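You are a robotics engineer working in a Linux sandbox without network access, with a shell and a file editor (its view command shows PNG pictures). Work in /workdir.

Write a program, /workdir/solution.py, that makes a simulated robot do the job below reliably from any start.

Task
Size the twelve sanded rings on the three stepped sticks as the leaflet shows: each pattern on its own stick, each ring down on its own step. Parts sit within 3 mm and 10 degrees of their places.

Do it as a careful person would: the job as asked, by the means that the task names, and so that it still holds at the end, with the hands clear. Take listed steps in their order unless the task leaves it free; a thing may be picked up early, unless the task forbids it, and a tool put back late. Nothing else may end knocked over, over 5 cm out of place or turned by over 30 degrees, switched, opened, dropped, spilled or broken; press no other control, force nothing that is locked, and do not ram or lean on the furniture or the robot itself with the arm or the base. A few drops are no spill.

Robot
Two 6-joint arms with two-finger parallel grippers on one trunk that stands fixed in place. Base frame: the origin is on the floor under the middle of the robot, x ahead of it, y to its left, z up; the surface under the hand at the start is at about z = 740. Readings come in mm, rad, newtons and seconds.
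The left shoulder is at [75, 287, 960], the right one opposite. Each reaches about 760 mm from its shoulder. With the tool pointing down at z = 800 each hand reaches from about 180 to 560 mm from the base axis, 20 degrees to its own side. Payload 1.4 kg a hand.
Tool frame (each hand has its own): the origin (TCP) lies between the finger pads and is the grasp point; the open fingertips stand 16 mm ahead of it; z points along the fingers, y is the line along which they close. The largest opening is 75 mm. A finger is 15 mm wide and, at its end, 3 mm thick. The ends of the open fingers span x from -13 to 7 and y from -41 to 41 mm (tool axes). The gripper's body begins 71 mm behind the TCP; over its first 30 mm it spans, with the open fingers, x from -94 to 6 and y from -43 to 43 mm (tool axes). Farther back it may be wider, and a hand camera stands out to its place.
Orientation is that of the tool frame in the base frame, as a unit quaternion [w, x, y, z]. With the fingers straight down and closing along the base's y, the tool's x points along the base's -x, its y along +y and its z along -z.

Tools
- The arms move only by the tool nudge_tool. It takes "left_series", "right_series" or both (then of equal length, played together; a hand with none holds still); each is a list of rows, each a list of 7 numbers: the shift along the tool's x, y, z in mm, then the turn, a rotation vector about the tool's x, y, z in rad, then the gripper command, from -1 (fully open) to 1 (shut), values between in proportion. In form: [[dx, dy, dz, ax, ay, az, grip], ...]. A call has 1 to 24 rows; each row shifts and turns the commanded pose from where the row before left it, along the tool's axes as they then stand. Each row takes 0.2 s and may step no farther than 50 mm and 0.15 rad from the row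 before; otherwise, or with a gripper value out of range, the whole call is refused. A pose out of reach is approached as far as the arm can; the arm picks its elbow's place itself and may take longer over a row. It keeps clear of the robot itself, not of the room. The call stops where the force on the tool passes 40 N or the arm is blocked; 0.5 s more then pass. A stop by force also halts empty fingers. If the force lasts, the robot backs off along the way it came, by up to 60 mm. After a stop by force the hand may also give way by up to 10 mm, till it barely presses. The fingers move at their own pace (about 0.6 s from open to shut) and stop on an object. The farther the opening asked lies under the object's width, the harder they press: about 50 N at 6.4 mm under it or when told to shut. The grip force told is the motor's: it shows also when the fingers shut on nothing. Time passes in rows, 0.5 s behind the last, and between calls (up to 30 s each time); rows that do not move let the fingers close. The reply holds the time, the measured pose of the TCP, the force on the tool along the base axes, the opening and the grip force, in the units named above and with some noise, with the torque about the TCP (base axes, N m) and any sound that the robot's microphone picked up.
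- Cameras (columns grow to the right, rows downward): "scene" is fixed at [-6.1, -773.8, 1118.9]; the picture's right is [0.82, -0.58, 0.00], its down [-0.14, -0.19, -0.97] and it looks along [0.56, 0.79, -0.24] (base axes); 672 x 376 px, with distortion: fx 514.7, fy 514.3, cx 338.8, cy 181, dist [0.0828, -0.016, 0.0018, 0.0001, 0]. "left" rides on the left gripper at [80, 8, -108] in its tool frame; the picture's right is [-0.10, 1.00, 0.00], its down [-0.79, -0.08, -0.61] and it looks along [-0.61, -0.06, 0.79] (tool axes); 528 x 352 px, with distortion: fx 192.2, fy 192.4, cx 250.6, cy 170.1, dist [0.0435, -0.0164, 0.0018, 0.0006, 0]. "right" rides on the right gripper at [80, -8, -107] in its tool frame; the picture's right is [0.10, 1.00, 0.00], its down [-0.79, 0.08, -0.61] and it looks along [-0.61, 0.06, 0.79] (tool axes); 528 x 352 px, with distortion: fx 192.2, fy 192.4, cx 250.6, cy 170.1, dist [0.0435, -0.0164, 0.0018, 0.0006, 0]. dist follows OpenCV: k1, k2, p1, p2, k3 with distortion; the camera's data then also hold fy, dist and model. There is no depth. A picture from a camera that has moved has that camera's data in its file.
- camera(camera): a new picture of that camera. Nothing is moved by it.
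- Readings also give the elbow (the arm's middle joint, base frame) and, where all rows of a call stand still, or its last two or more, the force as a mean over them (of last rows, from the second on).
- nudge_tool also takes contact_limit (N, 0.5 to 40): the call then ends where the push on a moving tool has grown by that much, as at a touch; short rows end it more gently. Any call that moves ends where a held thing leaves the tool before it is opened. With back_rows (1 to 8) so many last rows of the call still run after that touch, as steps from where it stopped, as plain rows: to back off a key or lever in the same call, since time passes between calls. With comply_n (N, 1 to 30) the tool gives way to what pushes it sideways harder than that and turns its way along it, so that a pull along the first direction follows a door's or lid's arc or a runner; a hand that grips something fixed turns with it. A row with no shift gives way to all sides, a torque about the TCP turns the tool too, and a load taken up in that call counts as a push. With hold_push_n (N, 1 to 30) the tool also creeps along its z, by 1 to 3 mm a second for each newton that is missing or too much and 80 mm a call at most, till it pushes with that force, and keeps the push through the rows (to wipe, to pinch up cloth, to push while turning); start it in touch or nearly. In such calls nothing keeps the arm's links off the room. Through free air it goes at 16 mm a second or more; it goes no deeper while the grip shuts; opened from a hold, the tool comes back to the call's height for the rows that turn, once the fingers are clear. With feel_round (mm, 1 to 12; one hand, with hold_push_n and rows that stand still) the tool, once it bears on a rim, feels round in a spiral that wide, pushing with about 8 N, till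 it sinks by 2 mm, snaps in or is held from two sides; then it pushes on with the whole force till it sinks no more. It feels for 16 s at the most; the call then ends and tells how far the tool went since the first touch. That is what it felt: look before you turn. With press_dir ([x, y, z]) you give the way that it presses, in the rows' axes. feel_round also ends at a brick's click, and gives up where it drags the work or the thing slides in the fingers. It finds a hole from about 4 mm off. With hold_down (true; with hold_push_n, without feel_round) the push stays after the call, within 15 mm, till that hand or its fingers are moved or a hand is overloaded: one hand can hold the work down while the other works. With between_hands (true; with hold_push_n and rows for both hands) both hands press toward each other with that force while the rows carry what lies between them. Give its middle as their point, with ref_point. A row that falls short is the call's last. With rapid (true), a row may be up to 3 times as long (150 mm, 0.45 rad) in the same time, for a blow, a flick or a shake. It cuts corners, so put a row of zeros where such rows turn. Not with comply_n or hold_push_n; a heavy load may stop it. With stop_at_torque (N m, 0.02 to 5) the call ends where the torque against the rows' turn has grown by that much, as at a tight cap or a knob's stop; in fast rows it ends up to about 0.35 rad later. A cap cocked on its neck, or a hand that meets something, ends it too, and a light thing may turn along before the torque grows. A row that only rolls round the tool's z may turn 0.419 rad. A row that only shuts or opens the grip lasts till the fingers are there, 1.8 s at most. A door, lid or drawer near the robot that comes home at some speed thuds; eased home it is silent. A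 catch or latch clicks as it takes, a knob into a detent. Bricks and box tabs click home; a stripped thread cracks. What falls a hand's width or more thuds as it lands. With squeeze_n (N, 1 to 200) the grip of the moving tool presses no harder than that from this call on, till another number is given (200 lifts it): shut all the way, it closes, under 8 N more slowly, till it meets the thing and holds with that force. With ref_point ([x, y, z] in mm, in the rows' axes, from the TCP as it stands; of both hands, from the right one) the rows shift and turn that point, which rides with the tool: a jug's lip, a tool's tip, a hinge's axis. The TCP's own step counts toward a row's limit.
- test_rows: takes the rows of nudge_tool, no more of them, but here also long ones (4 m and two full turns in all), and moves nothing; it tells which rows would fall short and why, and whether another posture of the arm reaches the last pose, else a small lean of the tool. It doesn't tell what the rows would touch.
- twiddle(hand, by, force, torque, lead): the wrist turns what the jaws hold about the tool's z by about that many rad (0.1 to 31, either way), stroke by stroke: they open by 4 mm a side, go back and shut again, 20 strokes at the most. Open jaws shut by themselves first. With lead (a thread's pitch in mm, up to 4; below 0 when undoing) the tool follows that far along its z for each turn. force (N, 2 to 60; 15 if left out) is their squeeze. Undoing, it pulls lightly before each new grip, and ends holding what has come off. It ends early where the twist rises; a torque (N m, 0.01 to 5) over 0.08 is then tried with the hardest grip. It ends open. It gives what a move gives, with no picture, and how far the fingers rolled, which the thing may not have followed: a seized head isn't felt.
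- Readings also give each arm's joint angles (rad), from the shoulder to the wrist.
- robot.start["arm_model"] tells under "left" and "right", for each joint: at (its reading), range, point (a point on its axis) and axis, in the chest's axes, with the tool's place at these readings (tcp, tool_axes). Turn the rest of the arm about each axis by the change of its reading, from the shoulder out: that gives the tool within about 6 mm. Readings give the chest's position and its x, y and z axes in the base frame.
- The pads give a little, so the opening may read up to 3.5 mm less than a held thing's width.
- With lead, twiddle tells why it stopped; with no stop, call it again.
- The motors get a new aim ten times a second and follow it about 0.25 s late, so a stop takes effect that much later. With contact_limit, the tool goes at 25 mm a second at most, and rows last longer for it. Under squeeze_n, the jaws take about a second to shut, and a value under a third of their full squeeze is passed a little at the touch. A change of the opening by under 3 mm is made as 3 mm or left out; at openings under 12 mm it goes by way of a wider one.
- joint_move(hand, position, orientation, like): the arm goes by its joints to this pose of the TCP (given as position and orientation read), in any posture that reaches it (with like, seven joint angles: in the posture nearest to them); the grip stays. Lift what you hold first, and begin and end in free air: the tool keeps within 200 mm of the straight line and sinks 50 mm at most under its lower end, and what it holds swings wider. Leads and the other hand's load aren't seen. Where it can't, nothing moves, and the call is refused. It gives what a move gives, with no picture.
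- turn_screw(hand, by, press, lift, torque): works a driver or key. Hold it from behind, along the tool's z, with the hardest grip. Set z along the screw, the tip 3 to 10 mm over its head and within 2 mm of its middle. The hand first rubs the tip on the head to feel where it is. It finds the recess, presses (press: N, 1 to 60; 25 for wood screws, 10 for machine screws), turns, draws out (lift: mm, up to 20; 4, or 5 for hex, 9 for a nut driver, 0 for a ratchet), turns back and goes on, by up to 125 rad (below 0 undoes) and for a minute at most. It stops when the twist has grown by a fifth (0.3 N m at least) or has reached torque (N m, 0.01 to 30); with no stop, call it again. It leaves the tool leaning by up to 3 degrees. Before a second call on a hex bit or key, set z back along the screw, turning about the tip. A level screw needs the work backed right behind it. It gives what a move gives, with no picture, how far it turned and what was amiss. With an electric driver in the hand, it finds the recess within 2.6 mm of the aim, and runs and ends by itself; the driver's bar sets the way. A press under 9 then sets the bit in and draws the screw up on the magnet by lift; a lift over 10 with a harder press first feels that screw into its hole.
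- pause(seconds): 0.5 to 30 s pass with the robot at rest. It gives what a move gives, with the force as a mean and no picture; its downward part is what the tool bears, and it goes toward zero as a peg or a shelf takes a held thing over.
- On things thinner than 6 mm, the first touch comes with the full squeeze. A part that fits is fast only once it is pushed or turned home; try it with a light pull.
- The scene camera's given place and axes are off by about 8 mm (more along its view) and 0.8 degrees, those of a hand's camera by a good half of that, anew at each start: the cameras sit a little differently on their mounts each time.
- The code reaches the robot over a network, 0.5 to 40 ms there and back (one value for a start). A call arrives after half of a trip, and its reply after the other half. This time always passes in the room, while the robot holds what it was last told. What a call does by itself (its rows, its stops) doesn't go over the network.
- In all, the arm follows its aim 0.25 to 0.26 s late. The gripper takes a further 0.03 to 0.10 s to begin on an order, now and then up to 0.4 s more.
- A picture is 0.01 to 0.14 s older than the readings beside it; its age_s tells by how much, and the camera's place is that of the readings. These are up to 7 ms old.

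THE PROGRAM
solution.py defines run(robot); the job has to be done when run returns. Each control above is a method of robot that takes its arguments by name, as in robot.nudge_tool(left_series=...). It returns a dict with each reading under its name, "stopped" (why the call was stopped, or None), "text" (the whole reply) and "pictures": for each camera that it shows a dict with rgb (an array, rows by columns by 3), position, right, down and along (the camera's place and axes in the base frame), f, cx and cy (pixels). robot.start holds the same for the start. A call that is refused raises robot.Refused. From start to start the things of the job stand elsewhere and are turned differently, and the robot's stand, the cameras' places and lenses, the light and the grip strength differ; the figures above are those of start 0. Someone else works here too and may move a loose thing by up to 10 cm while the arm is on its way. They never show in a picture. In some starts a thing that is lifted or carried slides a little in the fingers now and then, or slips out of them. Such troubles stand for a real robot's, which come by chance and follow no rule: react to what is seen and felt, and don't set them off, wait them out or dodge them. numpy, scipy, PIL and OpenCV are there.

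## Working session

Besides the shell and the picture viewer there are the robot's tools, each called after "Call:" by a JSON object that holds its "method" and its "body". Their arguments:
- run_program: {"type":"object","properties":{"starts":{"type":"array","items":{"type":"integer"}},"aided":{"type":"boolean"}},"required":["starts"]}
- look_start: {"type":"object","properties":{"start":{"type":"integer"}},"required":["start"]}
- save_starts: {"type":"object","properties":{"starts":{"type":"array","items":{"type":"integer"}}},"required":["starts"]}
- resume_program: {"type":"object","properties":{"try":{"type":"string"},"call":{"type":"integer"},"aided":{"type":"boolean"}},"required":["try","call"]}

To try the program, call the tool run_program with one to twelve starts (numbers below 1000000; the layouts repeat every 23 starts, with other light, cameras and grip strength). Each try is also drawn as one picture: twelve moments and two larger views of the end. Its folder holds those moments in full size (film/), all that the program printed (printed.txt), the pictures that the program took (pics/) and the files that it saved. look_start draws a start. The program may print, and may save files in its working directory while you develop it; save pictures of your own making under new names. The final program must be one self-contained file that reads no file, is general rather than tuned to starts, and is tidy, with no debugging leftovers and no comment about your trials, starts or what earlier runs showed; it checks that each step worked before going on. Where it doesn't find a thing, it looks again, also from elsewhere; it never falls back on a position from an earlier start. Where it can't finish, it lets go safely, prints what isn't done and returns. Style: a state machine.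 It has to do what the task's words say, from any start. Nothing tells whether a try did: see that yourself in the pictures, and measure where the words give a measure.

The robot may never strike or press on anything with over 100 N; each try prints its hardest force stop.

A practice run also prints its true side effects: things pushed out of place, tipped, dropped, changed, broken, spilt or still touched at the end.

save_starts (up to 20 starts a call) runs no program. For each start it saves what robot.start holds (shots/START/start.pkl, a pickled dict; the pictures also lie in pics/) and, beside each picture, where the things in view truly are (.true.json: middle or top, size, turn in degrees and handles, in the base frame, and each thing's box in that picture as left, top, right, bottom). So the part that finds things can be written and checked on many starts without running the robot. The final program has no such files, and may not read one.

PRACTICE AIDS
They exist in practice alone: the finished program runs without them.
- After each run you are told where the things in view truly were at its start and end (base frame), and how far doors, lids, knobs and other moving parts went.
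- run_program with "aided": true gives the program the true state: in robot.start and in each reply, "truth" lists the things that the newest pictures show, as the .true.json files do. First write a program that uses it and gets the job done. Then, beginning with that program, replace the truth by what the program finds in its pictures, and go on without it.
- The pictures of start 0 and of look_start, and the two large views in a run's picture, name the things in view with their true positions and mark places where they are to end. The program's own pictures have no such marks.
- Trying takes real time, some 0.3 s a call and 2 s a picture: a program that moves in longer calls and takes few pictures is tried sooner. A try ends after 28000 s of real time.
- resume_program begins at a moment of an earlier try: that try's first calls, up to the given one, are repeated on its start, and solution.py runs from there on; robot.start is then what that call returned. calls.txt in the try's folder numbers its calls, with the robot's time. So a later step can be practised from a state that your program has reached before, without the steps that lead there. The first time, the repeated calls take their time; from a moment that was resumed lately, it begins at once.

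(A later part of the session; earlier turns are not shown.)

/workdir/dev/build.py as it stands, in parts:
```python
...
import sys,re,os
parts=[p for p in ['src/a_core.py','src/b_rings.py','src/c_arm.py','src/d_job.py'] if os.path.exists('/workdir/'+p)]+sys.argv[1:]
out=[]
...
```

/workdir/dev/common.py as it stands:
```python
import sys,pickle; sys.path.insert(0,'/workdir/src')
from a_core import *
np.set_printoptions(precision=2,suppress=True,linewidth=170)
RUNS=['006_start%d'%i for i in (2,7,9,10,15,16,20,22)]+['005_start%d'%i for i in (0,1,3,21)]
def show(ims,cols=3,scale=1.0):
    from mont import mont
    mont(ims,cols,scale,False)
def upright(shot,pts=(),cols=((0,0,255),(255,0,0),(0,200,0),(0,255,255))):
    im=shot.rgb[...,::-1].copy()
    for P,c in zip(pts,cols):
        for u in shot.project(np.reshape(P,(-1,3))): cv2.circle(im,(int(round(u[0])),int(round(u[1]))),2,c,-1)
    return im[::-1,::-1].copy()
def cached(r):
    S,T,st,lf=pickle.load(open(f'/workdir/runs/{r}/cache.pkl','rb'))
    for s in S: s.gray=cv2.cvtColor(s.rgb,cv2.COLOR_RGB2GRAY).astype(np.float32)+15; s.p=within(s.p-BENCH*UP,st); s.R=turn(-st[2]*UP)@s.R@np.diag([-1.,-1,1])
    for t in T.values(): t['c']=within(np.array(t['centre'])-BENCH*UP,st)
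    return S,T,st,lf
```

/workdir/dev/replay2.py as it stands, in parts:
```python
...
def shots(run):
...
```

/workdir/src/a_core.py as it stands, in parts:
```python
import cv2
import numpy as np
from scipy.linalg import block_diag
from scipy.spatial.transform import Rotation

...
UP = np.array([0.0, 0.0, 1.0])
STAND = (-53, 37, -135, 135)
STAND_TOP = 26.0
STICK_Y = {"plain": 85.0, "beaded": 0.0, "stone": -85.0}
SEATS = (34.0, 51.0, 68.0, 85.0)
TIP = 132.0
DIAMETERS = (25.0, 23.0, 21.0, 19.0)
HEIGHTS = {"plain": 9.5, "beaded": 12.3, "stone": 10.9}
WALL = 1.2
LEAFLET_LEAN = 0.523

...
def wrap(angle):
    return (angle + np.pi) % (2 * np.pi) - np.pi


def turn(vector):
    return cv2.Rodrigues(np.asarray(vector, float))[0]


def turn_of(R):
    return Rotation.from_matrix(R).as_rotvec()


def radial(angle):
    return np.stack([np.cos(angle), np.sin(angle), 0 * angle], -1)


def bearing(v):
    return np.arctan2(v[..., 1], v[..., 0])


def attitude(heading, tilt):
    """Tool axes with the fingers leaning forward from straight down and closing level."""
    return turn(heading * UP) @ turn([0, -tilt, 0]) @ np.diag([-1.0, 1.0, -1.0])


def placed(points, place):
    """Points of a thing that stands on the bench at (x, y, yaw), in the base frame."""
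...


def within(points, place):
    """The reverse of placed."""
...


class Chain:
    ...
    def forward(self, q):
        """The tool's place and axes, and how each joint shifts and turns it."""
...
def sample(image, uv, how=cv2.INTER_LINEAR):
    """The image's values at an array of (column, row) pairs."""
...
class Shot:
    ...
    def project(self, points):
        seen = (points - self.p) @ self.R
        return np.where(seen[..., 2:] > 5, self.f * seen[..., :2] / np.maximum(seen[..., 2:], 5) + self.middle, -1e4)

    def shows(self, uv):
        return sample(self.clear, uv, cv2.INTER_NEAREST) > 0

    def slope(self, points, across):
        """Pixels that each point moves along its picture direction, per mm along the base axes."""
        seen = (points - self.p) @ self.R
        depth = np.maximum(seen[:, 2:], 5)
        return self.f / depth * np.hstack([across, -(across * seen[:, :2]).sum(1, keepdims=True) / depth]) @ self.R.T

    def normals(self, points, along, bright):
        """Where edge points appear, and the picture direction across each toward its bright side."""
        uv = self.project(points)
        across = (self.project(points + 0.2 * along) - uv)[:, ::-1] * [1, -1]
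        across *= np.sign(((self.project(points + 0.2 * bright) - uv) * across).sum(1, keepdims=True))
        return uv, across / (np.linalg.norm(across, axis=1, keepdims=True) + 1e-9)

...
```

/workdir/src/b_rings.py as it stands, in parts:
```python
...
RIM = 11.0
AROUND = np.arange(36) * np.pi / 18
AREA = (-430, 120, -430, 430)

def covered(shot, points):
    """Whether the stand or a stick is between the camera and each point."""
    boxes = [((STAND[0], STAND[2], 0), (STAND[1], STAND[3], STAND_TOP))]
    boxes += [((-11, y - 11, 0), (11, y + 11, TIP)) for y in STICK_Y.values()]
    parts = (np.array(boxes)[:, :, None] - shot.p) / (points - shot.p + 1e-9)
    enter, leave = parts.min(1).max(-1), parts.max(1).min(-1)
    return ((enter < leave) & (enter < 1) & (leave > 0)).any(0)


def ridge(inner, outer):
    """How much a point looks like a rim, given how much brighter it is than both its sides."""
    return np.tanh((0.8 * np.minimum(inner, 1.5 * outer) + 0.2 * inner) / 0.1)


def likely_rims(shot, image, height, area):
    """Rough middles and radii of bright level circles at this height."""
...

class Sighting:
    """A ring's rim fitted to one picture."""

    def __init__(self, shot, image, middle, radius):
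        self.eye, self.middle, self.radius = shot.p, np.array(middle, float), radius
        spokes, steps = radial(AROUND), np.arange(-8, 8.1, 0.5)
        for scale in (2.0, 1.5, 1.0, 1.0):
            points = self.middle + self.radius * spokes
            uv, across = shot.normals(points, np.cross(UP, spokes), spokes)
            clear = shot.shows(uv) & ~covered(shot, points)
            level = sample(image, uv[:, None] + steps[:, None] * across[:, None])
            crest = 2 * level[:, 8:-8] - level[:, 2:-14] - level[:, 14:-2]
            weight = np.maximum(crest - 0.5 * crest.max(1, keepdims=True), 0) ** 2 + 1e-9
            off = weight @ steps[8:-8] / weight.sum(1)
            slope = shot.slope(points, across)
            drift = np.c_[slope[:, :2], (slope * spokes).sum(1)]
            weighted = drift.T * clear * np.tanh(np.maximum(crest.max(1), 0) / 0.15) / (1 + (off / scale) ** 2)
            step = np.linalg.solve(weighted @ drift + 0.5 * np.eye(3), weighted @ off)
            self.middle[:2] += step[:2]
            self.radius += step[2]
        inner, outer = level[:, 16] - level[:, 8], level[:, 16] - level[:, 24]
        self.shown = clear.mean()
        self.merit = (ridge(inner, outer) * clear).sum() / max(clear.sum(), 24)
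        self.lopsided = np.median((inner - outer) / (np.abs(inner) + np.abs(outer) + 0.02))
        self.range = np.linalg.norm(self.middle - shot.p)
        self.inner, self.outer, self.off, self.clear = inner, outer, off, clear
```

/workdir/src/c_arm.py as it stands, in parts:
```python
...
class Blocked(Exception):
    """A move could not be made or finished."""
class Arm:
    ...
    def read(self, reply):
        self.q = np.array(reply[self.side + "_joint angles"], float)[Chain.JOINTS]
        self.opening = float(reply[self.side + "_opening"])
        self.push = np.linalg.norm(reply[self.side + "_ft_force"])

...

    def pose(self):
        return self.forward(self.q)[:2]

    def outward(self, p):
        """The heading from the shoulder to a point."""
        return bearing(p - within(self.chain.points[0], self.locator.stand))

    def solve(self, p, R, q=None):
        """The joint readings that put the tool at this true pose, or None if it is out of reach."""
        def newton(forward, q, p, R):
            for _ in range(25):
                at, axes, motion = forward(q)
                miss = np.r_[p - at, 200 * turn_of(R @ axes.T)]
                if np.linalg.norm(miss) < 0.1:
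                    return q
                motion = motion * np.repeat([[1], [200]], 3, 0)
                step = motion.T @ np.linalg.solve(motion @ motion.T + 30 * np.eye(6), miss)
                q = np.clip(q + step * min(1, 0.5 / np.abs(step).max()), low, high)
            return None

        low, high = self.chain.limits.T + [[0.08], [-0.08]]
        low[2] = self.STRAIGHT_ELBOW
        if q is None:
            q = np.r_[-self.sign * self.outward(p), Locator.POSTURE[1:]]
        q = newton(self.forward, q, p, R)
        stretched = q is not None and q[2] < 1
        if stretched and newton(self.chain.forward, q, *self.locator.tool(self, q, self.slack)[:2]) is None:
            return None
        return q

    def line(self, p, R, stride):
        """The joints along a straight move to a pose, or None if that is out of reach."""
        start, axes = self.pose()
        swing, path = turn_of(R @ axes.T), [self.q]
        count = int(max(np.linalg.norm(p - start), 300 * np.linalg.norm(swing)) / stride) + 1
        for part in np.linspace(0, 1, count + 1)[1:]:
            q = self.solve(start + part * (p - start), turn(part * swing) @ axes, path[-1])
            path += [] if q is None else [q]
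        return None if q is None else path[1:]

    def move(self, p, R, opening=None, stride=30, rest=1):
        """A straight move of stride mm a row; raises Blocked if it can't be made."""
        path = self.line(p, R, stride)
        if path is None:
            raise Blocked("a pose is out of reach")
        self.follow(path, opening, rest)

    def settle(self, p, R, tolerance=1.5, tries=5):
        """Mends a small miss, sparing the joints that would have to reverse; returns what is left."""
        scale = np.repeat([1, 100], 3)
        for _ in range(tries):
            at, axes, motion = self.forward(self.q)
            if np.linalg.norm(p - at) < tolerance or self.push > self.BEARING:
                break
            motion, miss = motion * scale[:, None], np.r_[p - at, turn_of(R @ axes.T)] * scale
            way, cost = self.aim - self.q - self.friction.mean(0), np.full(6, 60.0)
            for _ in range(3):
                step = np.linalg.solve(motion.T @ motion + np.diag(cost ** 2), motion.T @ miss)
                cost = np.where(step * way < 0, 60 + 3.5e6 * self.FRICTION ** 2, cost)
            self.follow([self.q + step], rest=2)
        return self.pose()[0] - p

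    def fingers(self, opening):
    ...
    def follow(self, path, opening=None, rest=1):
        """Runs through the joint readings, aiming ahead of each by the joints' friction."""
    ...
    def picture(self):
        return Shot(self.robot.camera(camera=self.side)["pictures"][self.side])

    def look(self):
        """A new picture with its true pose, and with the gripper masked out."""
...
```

```bash
cd /workdir
python3 - <<'E'
s=open('src/a_core.py').read()
s=s.replace('''STICK_Y = {"plain": 85.0, "beaded": 0.0, "stone": -85.0}
''','''PATTERNS = ("stone", "beaded", "plain")
STICK_Y = (-85.0, 0.0, 85.0)
HEIGHTS = (10.9, 12.4, 9.5)
SIZES = ("largest", "large", "medium", "small")
''').replace('''HEIGHTS = {"plain": 9.5, "beaded": 12.3, "stone": 10.9}\n''','').replace("STICK_Y.values()","STICK_Y")
s=s.replace("TIP = 132.0\nDIAMETERS = (25.0, 23.0, 21.0, 19.0)\n","DIAMETERS = (25.0, 23.0, 21.0, 19.0)\nSTEP = 17.0\nTIP = 132.0\n")
s=s.replace('''def attitude(heading, tilt):
    """Tool axes with the fingers leaning forward from straight down and closing level."""
    return turn(heading * UP) @ turn([0, -tilt, 0]) @ np.diag([-1.0, 1.0, -1.0])
''','''def tool_at(pose):
    """The tool's place and axes for a pose (x, y, z, heading, tilt).

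    The fingers lean forward by the tilt and close level, round a ring that stands at (x, y, z).
    """
    heading, tilt = pose[3:]
    ahead = 16 * np.sin(tilt) - min(0.5 + 9 * tilt, 6.2) * np.cos(tilt)
    below = 16 * np.cos(tilt) + 6.2 * np.sin(tilt) + 1.5
    return (pose[:3] + below * UP - ahead * radial(heading),
            turn(heading * UP) @ turn([0, -tilt, 0]) @ np.diag([-1.0, 1.0, -1.0]))


def raised(pose, z):
    return np.r_[pose[:2], z, pose[3:]]
''')
s=s.replace("from scipy.spatial","from scipy.optimize import linear_sum_assignment\nfrom scipy.spatial").replace("import cv2\n","from collections import namedtuple\nfrom functools import cache\nfrom itertools import product\n\nimport cv2\n",1)
open('src/a_core.py','w').write(s)

s=open('src/b_rings.py').read()
s=s.replace("STICK_Y.values()","STICK_Y").replace("AROUND = np.arange(36) * np.pi / 18\n","AROUND = np.arange(72) * np.pi / 36\n")
s=s[:s.index("class Sighting")]+'''def sharpness(shot, point):
    """Pixels per mm on a level surface at this point, along the line of sight."""
    return shot.f * (shot.p[2] - point[2]) / np.sum((shot.p - point) ** 2)


class Sighting:
    """A ring's rim fitted to one picture, and what that picture tells about the ring's pattern."""

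    def __init__(self, shot, image, middle, radius):
        self.eye, self.middle, self.radius, self.located = shot.p, np.array(middle, float), radius, shot.located
        spokes, steps = radial(AROUND), np.arange(-8, 8.1, 0.5)
        for scale in (2.0, 1.5, 1.0, 1.0):
            points = self.middle + self.radius * spokes
            uv, across = shot.normals(points, np.cross(UP, spokes), spokes)
            clear = shot.shows(uv) & ~covered(shot, points)
            level = sample(image, uv[:, None] + steps[:, None] * across[:, None])
            crest = 2 * level[:, 8:-8] - level[:, 2:-14] - level[:, 14:-2]
            weight = np.maximum(crest - 0.5 * crest.max(1, keepdims=True), 0) ** 2 + 1e-9
            off = weight @ steps[8:-8] / weight.sum(1)
            slope = shot.slope(points, across)
            drift = np.c_[slope[:, :2], (slope * spokes).sum(1)]
            weighted = drift.T * clear * np.tanh(np.maximum(crest.max(1), 0) / 0.15) / (1 + (off / scale) ** 2)
            step = np.linalg.solve(weighted @ drift + np.eye(3), weighted @ off)
            self.middle[:2] += step[:2]
            self.radius += step[2]
        self.shown, self.sharpness = clear.mean(), sharpness(shot, self.middle)
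        self.merit = (ridge(level[:, 16] - level[:, 8], level[:, 16] - level[:, 24]) * clear).sum() / max(clear.sum(), 54)
        self.tint = np.median(shot.tints(points), 0)
        self.silver = self.tint[1] > -0.6 and 8 < self.radius < 12.8
        self.beads, self.beads_weight = self.find_beads(shot, image)
        self.stone, self.stone_strength, self.bare = self.find_stone(shot, *self.for_height(HEIGHTS[0]))

    def for_height(self, height):
        """The rim's middle and radius if the ring is this high."""
        scale = 1 + (RIM - height) / (self.eye[2] - self.middle[2])
        return self.eye + scale * (self.middle - self.eye), scale * self.radius

    def find_beads(self, shot, image):
        """How much brighter the near wall is at the beads than at the dark bands beside them."""
        middle, radius = self.for_height(HEIGHTS[1])
        sight = shot.p - middle
        spokes = radial(bearing(sight) + np.linspace(-1, 1, 25))
        points = (middle + (radius + WALL / 2) * spokes - np.array([4.0, 6.4, 8.7])[:, None, None] * UP).reshape(-1, 3)
        uv = shot.project(points)
        upper, beads, lower = sample(image, uv).reshape(3, -1).mean(1)
        clear = (shot.shows(uv) & ~covered(shot, points)).all()
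        return beads - max(upper, lower), clear * np.clip(shot.f * np.hypot(*sight[:2]) / (sight @ sight) - 1, 0, 1)

    def find_stone(self, shot, middle, radius):
        """The direction and strength of the bluest spot on the wall, and the sides plainly without one."""
        points = middle + (radius + 3.5) * radial(AROUND) - HEIGHTS[0] / 2 * UP
        blue = np.mean([shot.tints(points + shift * UP)[:, 0] for shift in (-1, 0, 1)], 0) - self.tint[0]
        weight = np.maximum(blue - 0.5 * blue.max(), 0)
        sight = shot.p - middle
        facing = radial(AROUND) @ sight > 0.3 * np.linalg.norm(sight)
        bare = facing & shot.shows(shot.project(points)) & ~covered(shot, points) & (blue < 0.08)
        return bearing(weight @ radial(AROUND)), blue.max(), bare & (np.linalg.norm(sight) < 290)


class Ring:
    """A loose ring and the evidence for its pattern and size."""

    def __init__(self, sighting):
        self.sightings, self.widths, self.earlier = [], [], np.zeros((3, 4))
        self.stone, self.stone_strength, self.bare = None, 0, np.zeros(len(AROUND), bool)
        self.pattern, self.spot, self.shunned = 0, None, []
        self.add(sighting)

    def add(self, sighting):
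        self.sightings.append(sighting)
        self.bare |= sighting.bare
        self.radius = sighting.radius + WALL / 2
        self.place()
        if sighting.stone_strength > max(0.16, 0.7 * self.stone_strength):
            self.stone, self.stone_strength = sighting.stone, sighting.stone_strength

    def place(self):
        """Takes the ring's foot from the latest sighting."""
        height = HEIGHTS[self.pattern]
        self.spot = self.sightings[-1].for_height(height)[0] - height * UP

    def carried(self, spot, swing):
        """Notes that the ring was set down at a spot, turned by swing."""
        self.earlier, self.sightings, self.shunned = self.looks(), [], []
        self.spot, self.stone_strength = spot, 0
        self.stone = None if self.stone is None else wrap(self.stone + swing)
        self.bare = np.roll(self.bare, round(swing / AROUND[1]))

    def facing(self):
        """Where the stone points, or else the middle of the sides not yet seen."""
        return bearing(~self.bare @ radial(AROUND)) if self.stone is None else self.stone

    def looks(self):
        """How badly the rim and the wall fit each pattern and size."""
        costs, seen = self.earlier.copy(), self.sightings
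        if not seen:
            return costs
        weights = np.array([s.sharpness ** 2 * (1 if s.located else 0.1) for s in seen])
        for pattern, height in enumerate(HEIGHTS):
            middles, radii = map(np.array, zip(*(s.for_height(height) for s in seen)))
            scatter = ((middles - weights @ middles / weights.sum()) ** 2).sum(1) * weights
            miss = weights @ radii / weights.sum() - (np.array(DIAMETERS) - WALL) / 2
            costs[pattern] += 2 * np.log1p(scatter / 0.6).sum() + np.minimum((miss / 0.25) ** 2, 20)
        costs[1] += np.clip(sum(s.beads_weight * (0.12 - s.beads) / 0.02 for s in seen), -10, 10)
        return np.minimum(costs - costs.min(), 20)

    def costs(self):
        """How badly all the evidence fits each pattern and size."""
        costs = self.looks()
        if self.stone is None:
            costs[0] += -np.log(1.03 - self.bare.mean()) + 10 * (self.bare.mean() > 0.93)
        else:
            costs[1:] += 25
        for width in self.widths:
            over = width - np.array(DIAMETERS)
            costs[1:] += 30 * (np.abs(over) > 1)
            costs[0] += np.where(np.abs(over) <= 1, 0, np.where((over > 0) & (over < 5), 3, 30))
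        return costs - costs.min()


class Bench:
    """The loose rings, kept up to date from each picture."""

    def __init__(self):
        self.rings = []

    def observe(self, shot, on_stand=False):
        image = cv2.GaussianBlur(np.log(shot.gray), (0, 0), 0.8)
        rims = likely_rims(shot, image, RIM, AREA) + (likely_rims(shot, image, STAND_TOP + RIM, STAND) if on_stand else [])
        found = [Sighting(shot, image, *rim) for rim in rims if sharpness(shot, rim[0]) > 0.7]
        found = sorted((s for s in found if s.silver and s.merit > 0.4 and s.shown > 0.7), key=lambda s: -s.merit)
        found = [s for i, s in enumerate(found) if all(np.linalg.norm(s.middle - t.middle) > 18 for t in found[:i])]
        for ring in list(self.rings):
            rim = ring.spot + RIM * UP
            near = [s for s in found if np.linalg.norm(s.middle - rim) < 10]
            wide = rim + (ring.radius + 4) * radial(AROUND)
            if near:
                ring.add(near[0])
                found.remove(near[0])
            elif sharpness(shot, rim) > 0.9 and (shot.shows(shot.project(wide)) & ~covered(shot, wide)).all():
                self.rings.remove(ring)
        self.rings += [Ring(s) for s in found if s.merit > 0.55]

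    def assign(self, slots):
        """Shares the rings out among the open (pattern, size) slots; gives {slot: (ring, cost)}."""
        if not self.rings:
            return {}
        costs = np.array([[table[slot] for slot in slots] for table in (ring.costs() for ring in self.rings)])
        doubt = [8 * max(0.8 - max((s.merit for s in ring.sightings), default=1), 0) for ring in self.rings]
        shares = {}
        for row, column in zip(*linear_sum_assignment(costs + np.array(doubt)[:, None])):
            ring = self.rings[row]
            ring.pattern, shares[slots[column]] = slots[column][0], (ring, costs[row, column])
            if ring.sightings:
                ring.place()
        return shares
'''
open('src/b_rings.py','w').write(s)

s=open('src/a_core.py').read()
s=s.replace('''    def slope(self, points, across):''','''    def tints(self, points):
        """How much greener and how much bluer than red these points look."""
        colours = np.log(sample(self.rgb, self.project(points)) + 15.0)
        return colours[:, 1:] - colours[:, :1]

    def slope(self, points, across):''')
open('src/a_core.py','w').write(s)

s=open('src/c_arm.py').read()
s=s.replace('''    def pose(self):
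        return self.forward(self.q)[:2]
''','''    def pose(self):
        """The pose (x, y, z, heading, tilt) that the hand has got to."""
        p, R, _ = self.forward(self.q)
        heading = wrap(bearing(R[:, 1]) - np.pi / 2)
        pose = np.array([0, 0, 0, heading, np.arcsin(R[:, 2] @ radial(heading))])
        return np.r_[p - tool_at(pose)[0], pose[3:]]
''')
s=s.replace("return bearing(p - within(","return bearing(p[:3] - within(")
s=s.replace('''    def solve(self, p, R, q=None):
        """The joint readings that put the tool at this true pose, or None if it is out of reach."""''','''    def solve(self, pose, q=None):
        """The joint readings that put the hand at this pose, or None if it is out of reach."""''')
s=s.replace("self.outward(p), Locator","self.outward(pose), Locator").replace("q = newton(self.forward, q, p, R)","q = newton(self.forward, q, *tool_at(pose))")
a=s.index("    def line("); b=s.index("    def settle(")
s=s[:a]+'''    def move(self, *poses, opening=None, stride=30, rest=1):
        """Moves straight from pose to pose, stride mm a row."""
        path = [self.q]
        for start, end in zip((self.pose(),) + poses, poses):
            for pose in between(start, end, stride)[1:]:
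                q = self.solve(pose, path[-1])
                path += [] if q is None else [q]
        if q is None:
            raise Blocked("a pose is out of reach")
        self.follow(path[1:], opening, rest)

'''+s[b:]
s=s.replace("def settle(self, p, R, tolerance","def settle(self, pose, tolerance").replace("        scale = np.repeat([1, 100], 3)\n","        (p, R), scale = tool_at(pose), np.repeat([1, 100], 3)\n")
s=s.replace("if np.linalg.norm(p - at) < tolerance or","if np.linalg.norm((self.pose() - pose)[:3]) < tolerance or").replace("        return self.pose()[0] - p\n","        return (self.pose() - pose)[:3]\n")
s=s.replace("motion, miss = motion * scale[:, None], np.r_[p - at, turn_of(R @ axes.T)] * scale","""reach = pose[:3] - p
            motion[:3] += np.cross(motion[3:].T, reach).T
            motion, miss = motion * scale[:, None], np.r_[(pose - self.pose())[:3], turn_of(R @ axes.T)] * scale""").replace("at, axes, motion = self.forward(self.q)\n            if np","_, axes, motion = self.forward(self.q)\n            if np")
open('src/c_arm.py','w').write(s)
s=open('src/a_core.py').read()
s=s.replace('''def placed(points''','''def between(start, end, stride):
    """Poses from start to end that lie at most stride mm apart."""
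    length = max(np.linalg.norm((end - start)[:3]), 300 * np.linalg.norm((end - start)[3:]))
    return np.linspace(start, end, int(length / stride) + 2)


def placed(points''',1)
open('src/a_core.py','w').write(s)
E
cd dev; cat > v6.py <<'E'
from replay2 import *
from b_rings import *
slots=list(product(range(3),range(4))); PN=('turquoise ring','beaded band','plain band')
for r in RUNS:
    B=Bench(); S=shots(r)
    for s in S: B.observe(s)
    A=B.assign(slots); T=S[0].T; bad=[]; mg=[]; E=[]; st=[]
    for (p,k),(ring,c) in A.items():
        t=T[SIZES[k]+' '+PN[p]]; e=np.linalg.norm(ring.spot[:2]-t['c'][:2]); C=ring.costs(); own=C[p,k]; C[p,k]=99; mg.append(C.min()-own); E.append(e)
        if e>5: bad.append((SIZES[k],PATTERNS[p]))
        if p==0: st.append(('?' if ring.stone is None else '')+'%.0f'%np.degrees(wrap(ring.facing()-np.radians(t['yaw']-90))))
    print(r,len(B.rings),'bad',bad,'err %.1f'%max(E),'margins',np.sort(mg)[:4],st)
E
python3 v6.py
```

```text
006_start2 12 bad [] err 1.0 margins [-0.32  0.24  0.9   2.59] ['-0', '0', '1', '?108']
006_start7 12 bad [] err 1.3 margins [0.04 0.07 0.08 0.15] ['-1', '?-37', '2', '2']
006_start9 12 bad [] err 0.6 margins [2.35 3.09 4.01 5.55] ['1', '-0', '0', '1']
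006_start10 10 bad [] err 1.0 margins [-0.37  1.22  6.53  7.45] ['-1', '0', '2', '?148']
006_start15 12 bad [] err 1.2 margins [-0.74  0.1   0.48  0.5 ] ['1', '-1', '-1', '?-165']
006_start16 10 bad [('large', 'stone')] err 505.0 margins [-0.17 -0.03  0.42  2.41] ['?27', '-1', '?-59', '3']
006_start20 12 bad [] err 1.1 margins [0.08 0.95 2.98 3.22] ['-2', '?32', '-0', '2']
006_start22 12 bad [] err 0.9 margins [0.82 1.22 1.34 2.01] ['1', '-4', '3', '1']
005_start0 12 bad [] err 0.9 margins [0.03 3.27 8.04 8.12] ['-0', '2', '1', '?-172']
005_start1 12 bad [] err 1.0 margins [0.07 3.83 5.22 8.48] ['-1', '1', '3', '-0']
005_start3 11 bad [] err 1.3 margins [ 0.14 12.56 13.55 14.21] ['-1', '-0', '-1']
005_start21 12 bad [] err 1.5 margins [-0.24  0.28  1.2   3.71] ['-1', '?-155', '?-123', '-1']
```

```bash
cd /workdir; ls; ls src dev runs; cat src/a_core.py
```

```text
dev
pics
runs
shots
solution.py
src
start0
v
dev:
acc.pkl
an1.py
ba.py
build.py
cache.py
common.py
det.pkl
dims.json
e1.py
e2.py
e3.py
exlib.py
f1.py
f2.py
f3.py
f4.py
feat.pkl
fing.pkl
fingfit.pkl
fix.py
geo.py
k1.py
k2.py
k3.py
k4.py
k5.py
k6.py
kin.pkl
kin.py
loc.py
m1.py
m2.py
m3.py
m4.py
mont.py
replay.py
replay2.py
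spy.py
t1.py
t2.py
t3.py
t4.py
t5.py
t6.py
t7.py
t8.py
t9.py
v1.py
v2.py
v3.py
v4.py
v5.py
v6.py
vis0.py
x1.py
x2.py

runs:
003_start3
004_start0
005_start0
005_start1
005_start21
005_start3
006_start10
006_start15
006_start16
006_start2
006_start20
006_start22
006_start7
006_start9
007_start0
007_start2
008_start0
008_start2
009_start1
009_start22
010_start1
010_start22
011_start22
011_start24

src:
a_core.py
b_rings.py
c_arm.py
from collections import namedtuple
from functools import cache
from itertools import product

import cv2
import numpy as np
from scipy.linalg import block_diag
from scipy.optimize import linear_sum_assignment
from scipy.spatial.transform import Rotation

# Lengths are in mm and angles in rad. Heights count from the bench top; the stand's frame has
# its origin under the middle stick, x away from the robot and y to the left.
BENCH = 740.0
UP = np.array([0.0, 0.0, 1.0])
STAND = (-53, 37, -135, 135)
STAND_TOP = 26.0
PATTERNS = ("stone", "beaded", "plain")
STICK_Y = (-85.0, 0.0, 85.0)
HEIGHTS = (10.9, 12.4, 9.5)
SIZES = ("largest", "large", "medium", "small")
SEATS = (34.0, 51.0, 68.0, 85.0)
DIAMETERS = (25.0, 23.0, 21.0, 19.0)
STEP = 17.0
TIP = 132.0
WALL = 1.2
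LEAFLET_LEAN = 0.523

# Outline of a finger as its camera sees it: tool x, distance outside the pad, tool z.
FINGER = np.array([[-50.4, 2.4, -34.9], [-16.7, 0.1, 2.1], [-4.8, 0.3, 16.4], [5.4, 0.25, 16.0],
                   [6.2, 2.6, 16.0], [6.4, 7.4, -11.7], [6.6, 23.1, -49.4]])


# ------------------------------------------------------------------------------------ geometry

def unit(v):
    return np.asarray(v, float) / np.linalg.norm(v)


def wrap(angle):
    return (angle + np.pi) % (2 * np.pi) - np.pi


def turn(vector):
    return cv2.Rodrigues(np.asarray(vector, float))[0]


def turn_of(R):
    return Rotation.from_matrix(R).as_rotvec()


def radial(angle):
    return np.stack([np.cos(angle), np.sin(angle), 0 * angle], -1)


def bearing(v):
    return np.arctan2(v[..., 1], v[..., 0])


def tool_at(pose):
    """The tool's place and axes for a pose (x, y, z, heading, tilt).

    The fingers lean forward by the tilt and close level, round a ring that stands at (x, y, z).
    """
    heading, tilt = pose[3:]
    ahead = 16 * np.sin(tilt) - min(0.5 + 9 * tilt, 6.2) * np.cos(tilt)
    below = 16 * np.cos(tilt) + 6.2 * np.sin(tilt) + 1.5
    return (pose[:3] + below * UP - ahead * radial(heading),
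            turn(heading * UP) @ turn([0, -tilt, 0]) @ np.diag([-1.0, 1.0, -1.0]))


def raised(pose, z):
    return np.r_[pose[:2], z, pose[3:]]


def between(start, end, stride):
    """Poses from start to end that lie at most stride mm apart."""
    length = max(np.linalg.norm((end - start)[:3]), 300 * np.linalg.norm((end - start)[3:]))
    return np.linspace(start, end, int(length / stride) + 2)


def placed(points, place):
    """Points of a thing that stands on the bench at (x, y, yaw), in the base frame."""
    return np.asarray(points, float) @ turn(place[2] * UP).T + [place[0], place[1], 0]


def within(points, place):
    """The reverse of placed."""
    return (np.asarray(points, float) - [place[0], place[1], 0]) @ turn(place[2] * UP)


class Chain:
    """The six moving joints of an arm."""

    JOINTS = [0, 1, 3, 4, 5, 6]

    def __init__(self, start, side):
        model, chest = start["arm_model"][side], np.array(start["chest axes"])
        self.zero, self.limits, points, axes = (
            np.array(model[key], float)[self.JOINTS] for key in ("at", "range", "point", "axis"))
        origin = start["chest position"] - BENCH * UP
        self.points = points @ chest + origin
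        self.axes = np.array([unit(axis @ chest) for axis in axes])
        self.tcp = np.array(model["tcp"]) @ chest + origin
        self.R = Rotation.from_matrix((np.array(model["tool_axes"]) @ chest).T).as_matrix()

    def forward(self, q):
        """The tool's place and axes, and how each joint shifts and turns it."""
        R, shift, points, axes = np.eye(3), np.zeros(3), [], []
        for point, axis, angle in zip(self.points, self.axes, q - self.zero):
            points.append(R @ point + shift)
            axes.append(R @ axis)
            R = R @ turn(axis * angle)
            shift = points[-1] - R @ point
        p = R @ self.tcp + shift
        return p, R @ self.R, np.hstack([np.cross(axes, p - np.array(points)), axes]).T


# ------------------------------------------------------------------------------------ pictures

def sample(image, uv, how=cv2.INTER_LINEAR):
    """The image's values at an array of (column, row) pairs."""
    count = uv.size // 2
    grid = np.zeros((count // 1024 + 1, 1024, 2), np.float32)
    grid.reshape(-1, 2)[:count] = uv.reshape(-1, 2)
    values = cv2.remap(image, grid, None, how)
    return values.reshape((-1,) + image.shape[2:])[:count].reshape(uv.shape[:-1] + image.shape[2:])


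class Shot:
    """A hand camera's picture, undistorted and doubled in size, with the camera's pose p, R."""

    def __init__(self, picture):
        rows, columns = picture["rgb"].shape[:2]
        lens = np.array([[picture["f"], 0, picture["cx"]], [0, picture["fy"], picture["cy"]], [0, 0, 1]])
        self.f, self.middle = 2 * picture["f"], 2 * lens[:2, 2]
        ideal = np.array([[self.f, 0, self.middle[0]], [0, self.f, self.middle[1]], [0, 0, 1]])
        u, v = cv2.initUndistortRectifyMap(lens, np.array(picture["dist"], float), None, ideal,
                                           (2 * columns, 2 * rows), cv2.CV_32FC1)
        self.rgb = cv2.remap(picture["rgb"], u, v, cv2.INTER_CUBIC, borderMode=cv2.BORDER_REPLICATE)
        self.gray = cv2.cvtColor(self.rgb, cv2.COLOR_RGB2GRAY).astype(np.float32) + 15
        self.clear = ((u > 1) & (u < columns - 2) & (v > 1) & (v < rows - 2)).astype(np.uint8)
        self.p = picture["position"] - BENCH * UP
        axes = np.array([picture["right"], picture["down"], picture["along"]]).T
        self.R = Rotation.from_matrix(axes).as_matrix()

    def project(self, points):
        seen = (points - self.p) @ self.R
        return np.where(seen[..., 2:] > 5, self.f * seen[..., :2] / np.maximum(seen[..., 2:], 5) + self.middle, -1e4)

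    def shows(self, uv):
        return sample(self.clear, uv, cv2.INTER_NEAREST) > 0

    def tints(self, points):
        """How much greener and how much bluer than red these points look."""
        colours = np.log(sample(self.rgb, self.project(points)) + 15.0)
        return colours[:, 1:] - colours[:, :1]

    def slope(self, points, across):
        """Pixels that each point moves along its picture direction, per mm along the base axes."""
        seen = (points - self.p) @ self.R
        depth = np.maximum(seen[:, 2:], 5)
        return self.f / depth * np.hstack([across, -(across * seen[:, :2]).sum(1, keepdims=True) / depth]) @ self.R.T

    def normals(self, points, along, bright):
        """Where edge points appear, and the picture direction across each toward its bright side."""
        uv = self.project(points)
        across = (self.project(points + 0.2 * along) - uv)[:, ::-1] * [1, -1]
        across *= np.sign(((self.project(points + 0.2 * bright) - uv) * across).sum(1, keepdims=True))
        return uv, across / (np.linalg.norm(across, axis=1, keepdims=True) + 1e-9)

    def edges(self, points, along, bright, reach):
        """Which edge points are found within reach pixels, their normals and how far off they are."""
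        uv, across = self.normals(points, along, bright)
        steps = np.arange(-reach - 3, reach + 4.0)
        probes = (uv[:, None, None] + steps[:, None, None] * across[:, None, None]
                  + np.array([[-2], [0], [2]]) * (across[:, ::-1] * [1, -1])[:, None, None])
        level, clear = sample(self.gray, probes).mean(2), self.shows(probes).all(2)
        rise = (level[:, 4:] + level[:, 3:-1] - level[:, 1:-3] - level[:, :-4]) / 2
        before, at, after = rise[:, :-2], rise[:, 1:-1], rise[:, 2:]
        contrast = at / (level[:, 3:-3] + 1)
        peak = (at > before) & (at >= after) & (contrast > 0.12) & clear[:, 6:] & clear[:, :-6]
        merit = peak * np.tanh(contrast / 0.5) * np.exp(-0.5 * (steps[3:-3] / reach) ** 2)
        found = np.flatnonzero(peak.any(1) & clear[:, reach + 3])
        best = found, merit[found].argmax(1)
        fraction = 0.5 * (before[best] - after[best]) / (before[best] - 2 * at[best] + after[best])
        return found, across[found], best[1] - reach + fraction

    def hide(self, points):
        """Masks the convex hull of these points."""
        hull = cv2.convexHull(self.project(points).round().astype(np.int32))
        cv2.fillConvexPoly(self.clear, hull, 0)
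        cv2.polylines(self.clear, [hull], True, 0, 6)


# ---------------------------------------------------------------------------------- localising

def outline(corners, counts, trim, face=UP, inside=1):
    """Points on a polygon's sides as (place, direction, bright side); inside is -1 if it is dark."""
    corners, marks = np.array(corners, float), []
    for a, b, count in zip(corners, np.roll(corners, -1, 0), counts):
        along, length = unit(b - a), np.linalg.norm(b - a)
        bright = np.cross(face, along)
        bright *= inside * np.sign(bright @ (corners.mean(0) - a))
        spots = np.linspace(trim, length - trim, count) if count > 1 else [length / 2]
        marks += [(a + spot * along, along, bright) for spot in spots]
    return np.array(marks)


def rectangle(x0, x1, y0, y1, z=0.0):
    return np.array([[x0, y0, z], [x1, y0, z], [x1, y1, z], [x0, y1, z]], float)


def stand_marks():
    """The edges of the paper strip and of the three labels."""
    labels = [outline(rectangle(-48.6, -31.4, y - 32.3, y + 32.3, STAND_TOP), (3, 7, 3, 7), 4)
              for y in STICK_Y]
    return np.vstack([outline(rectangle(-207.9, -72.4, -230.2, 230.2, 0.4), (8, 24, 8, 24), 28)] + labels)


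def leaflet_marks():
    """The edges of the leaflet and of the stands that are printed on it."""
    sheet = np.array([[0, -1, 0], [np.sin(LEAFLET_LEAN), 0, np.cos(LEAFLET_LEAN)]])
    face = np.cross(*sheet)
    large = np.array([[-78.6, 80.4], [42.9, 62.4], [44.2, 51.3], [28.7, 33.9], [-93.2, 51.9], [-94.5, 62.6]])
    small = np.array([[-86.5, 198.7], [-5.0, 186.6], [-5.1, 179.2], [-14.1, 167.3], [-95.7, 179.4], [-96.3, 186.5]])
    panels = ([-100.9, 12.5], [0, 0], [100.9, 0], [201.8, 0], [-100.9, -132.3])
    return np.vstack([outline(rectangle(-210.5, 210.5, 3.2, 306.4)[:, :2] @ sheet, (12,) * 4, 8, face),
                      outline(rectangle(57.5, 194.7, 46.5, 92.6)[:, :2] @ sheet, (8, 4) * 2, 5, face, -1),
                      outline(large @ sheet, (8, 1, 2) * 2, 4, face, -1)]
                     + [outline((small + at) @ sheet, (4, 1, 1) * 2, 4, face, -1) for at in panels])


class Locator:
    """Kalman filter for the places of the stand and the leaflet and for the errors of each arm.

    An arm's errors are an offset, a gain and a play at each joint, a shift and a turn of its
    base, and a shift and a turn of its tool.
    """

    ERRORS = np.r_[np.array([8, 6, 4, 45, 28, 38, 1, 3, 3, 4, 9, 3, 2.5, 1, 0.5, 0.5, 1.5, 1]) / 1000,
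                   4, 5, 3, 0.004, 0.013, 0.002, 1.5, 1.5, 1.5, 0.007, 0.007, 0.004]
    POSTURE = np.array([0.4, 0.5, 1.6, 0.4, 1.57, 0.0])
    SIDES = {"left": slice(6, 36), "right": slice(36, 66)}

    def __init__(self):
        self.marks = [stand_marks(), leaflet_marks()]
        self.known = []
        self.state = np.r_[650.0, np.zeros(65)]
        self.spread = np.diag(np.r_[25, 25, 0.08, 10, 10, 0.05, self.ERRORS, self.ERRORS] ** 2)
        self.random = np.random.default_rng(0)

    @property
    def stand(self):
        return self.state[0:3]

    @property
    def leaflet(self):
        return self.state[3:6]

    def true_joints(self, arm, q, slack):
        offset, gain, play = self.state[self.SIDES[arm.side]][:18].reshape(3, 6)
        return q + offset + gain * (q - self.POSTURE) + play * slack

    def tool(self, arm, q, slack):
        """Where the tool truly is at these joint readings, as Chain.forward tells it."""
        errors = self.state[self.SIDES[arm.side]]
        p, R, motion = arm.chain.forward(self.true_joints(arm, q, slack))
        lean, base = turn(errors[21:24]), arm.chain.points[0]
        p = base + lean @ (p + R @ errors[24:27] - base) + errors[18:21] - arm.home_motion @ errors[:6]
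        return p, lean @ R @ turn(errors[27:]), motion

    def expect(self, arm, shot, doubt):
        """Sets the shot's pose from the readings.

        Returns how that pose and the two places depend on the state, and their covariance.
        """
        p, R, motion = self.tool(arm, arm.q, arm.slack)
        shot.p, shot.R = p + R @ arm.mount[0], R @ arm.mount[1]

        def lever(v):
            return np.block([[np.eye(3), np.cross(np.eye(3), v).T], [np.zeros((3, 3)), np.eye(3)]])

        to_camera, link = lever(shot.p - p), np.zeros((12, 66))
        link[6:, :6] = np.eye(6)
        link[:6, self.SIDES[arm.side]] = to_camera @ np.hstack([
            motion - np.vstack([arm.home_motion, np.zeros((3, 6))]), motion * (arm.q - self.POSTURE),
            motion * arm.slack, lever(p - arm.chain.points[0]), block_diag(R, R)])
        jitter = doubt * np.hstack([to_camera @ motion * 0.0012, np.diag([0.3] * 3 + [0.001] * 3)])
        return link, link @ self.spread @ link.T + block_diag(jitter @ jitter.T, np.zeros((6, 6)))

    def search(self, thing, shots, middle, span, step):
        """Tries a grid of places in the stand's frame for a thing; keeps the best and returns its contrast."""
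        shifts = np.stack(np.meshgrid(*[np.arange(-s, s + 1, step) for s in span], [0]), -1).reshape(-1, 1, 3)
        images = [cv2.GaussianBlur(np.log(shot.gray), (0, 0), 2.5) for shot in shots]
        best = (-1, None)
        for yaw in np.arange(-0.28, 0.3, 0.04):
            points, _, bright = self.marks[thing].transpose(1, 0, 2)
            sides = [placed(points + side * step * bright, (*middle, yaw)) + shifts for side in (1, -1)]
            merit = np.mean([self.contrast(shot, image, *map(shot.project, sides)).mean(1)
                             for shot, image in zip(shots, images)], 0)
            if merit.max() > best[0]:
                spot = placed(np.r_[middle, 0] + shifts[merit.argmax(), 0], self.stand)
                best = merit.max(), np.r_[spot[:2], self.stand[2] + yaw]
        self.state[3 * thing:3 * thing + 3] = best[1]
        return best[0]

    @staticmethod
    def contrast(shot, image, bright, dark):
        return np.tanh((sample(image, bright) - sample(image, dark)) / 0.6) * (shot.shows(bright) & shot.shows(dark))

    def locate(self, arm, shot):
        """Fits the shot's pose to the known outlines and learns from it; False if they don't fit."""
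        for doubt in (1, 3, 8) if self.known else ():
            link, prior = self.expect(arm, shot, doubt)
            change, posterior, matched, visible = self.fit(shot, prior)
            if matched >= max(20, 0.45 * visible) and change @ np.linalg.solve(prior, change) < 40:
                gain = self.spread @ link.T @ np.linalg.inv(prior)
                self.state += gain @ change
                self.spread -= gain @ (prior - posterior) @ gain.T
                self.spread = (self.spread + self.spread.T) / 2
                return True
        self.expect(arm, shot, 1)
        return False

    def fit(self, shot, prior):
        """The change of the pose and the places that best explains the picture's edges."""
        p, R, stiffness = shot.p, shot.R, np.linalg.inv(prior)

        def model(change):
            shot.p, shot.R = p + change[:3], turn(change[3:6]) @ R
            parts = []
            for thing in self.known:
                place = (self.state[:6] + change[6:])[3 * thing:3 * thing + 3]
                marks = self.marks[thing] @ turn(place[2] * UP).T
                moves = np.zeros((len(marks), 3, 12))
                moves[:, :2, 6 + 3 * thing:8 + 3 * thing] = np.eye(2)
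                moves[:, :, 8 + 3 * thing] = np.cross(UP, marks[:, 0])
                points = marks[:, 0] + [place[0], place[1], 0]
                moves[:, :, :3] = -np.eye(3)
                moves[:, :, 3:6] = np.cross((points - shot.p)[:, None], np.eye(3)).transpose(0, 2, 1)
                parts.append((points, marks[:, 1], marks[:, 2], moves))
            return [np.concatenate(column) for column in zip(*parts)]

        def flow(points, moves, across):
            return np.einsum("ki,kij->kj", shot.slope(points, across), moves)

        # While the outlines may be many pixels off, narrow them down by drawing guesses.
        change, cloud = np.zeros(12), 2 * prior
        for _ in range(14):
            points, along, bright, moves = model(change)
            uv, across = shot.normals(points, along, bright)
            near = (np.abs(uv - shot.middle) < 1.3 * shot.middle).all(1)
            points, moves, uv, across = points[near], moves[near], uv[near], across[near]
            drift = flow(points, moves, across)
            blur = np.sqrt(np.percentile((drift @ cloud * drift).sum(1), 80)) if near.any() else 0
            if blur < 3:
                break
            gap = np.clip(0.6 * blur, 3, 12)
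            guesses = self.random.multivariate_normal(np.zeros(12), cloud, 600, method="cholesky")
            moved = uv + np.stack([guesses @ flow(points, moves, 0 * uv + axis).T for axis in np.eye(2)], -1)
            image = cv2.GaussianBlur(np.log(shot.gray), (0, 0), gap / 2)
            merit = self.contrast(shot, image, moved + gap * across, moved - gap * across).sum(1)
            merit -= 0.5 * ((change + guesses) @ stiffness * (change + guesses)).sum(1)
            elite = guesses[np.argsort(-merit)[:40]]
            change, cloud = change + elite.mean(0), 0.8 * np.cov(elite.T) + 0.2 * cloud

        for reach in (9, 6, 4, 4):
            points, along, bright, moves = model(change)
            found, across, off = shot.edges(points, along, bright, reach)
            drift, step = flow(points[found], moves[found], across), np.zeros(12)
            for scale in (reach, reach / 2, reach / 3):
                weighted = drift.T / (1 + ((off - drift @ step) / scale) ** 2) ** 2
                information = stiffness + weighted @ drift
                step = np.linalg.solve(information, weighted @ off - stiffness @ change)
            change = change + step
        visible = shot.shows(shot.project(model(change)[0])).sum()
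        return change, np.linalg.inv(information), (np.abs(off - drift @ step) < 1.2).sum(), visible
```

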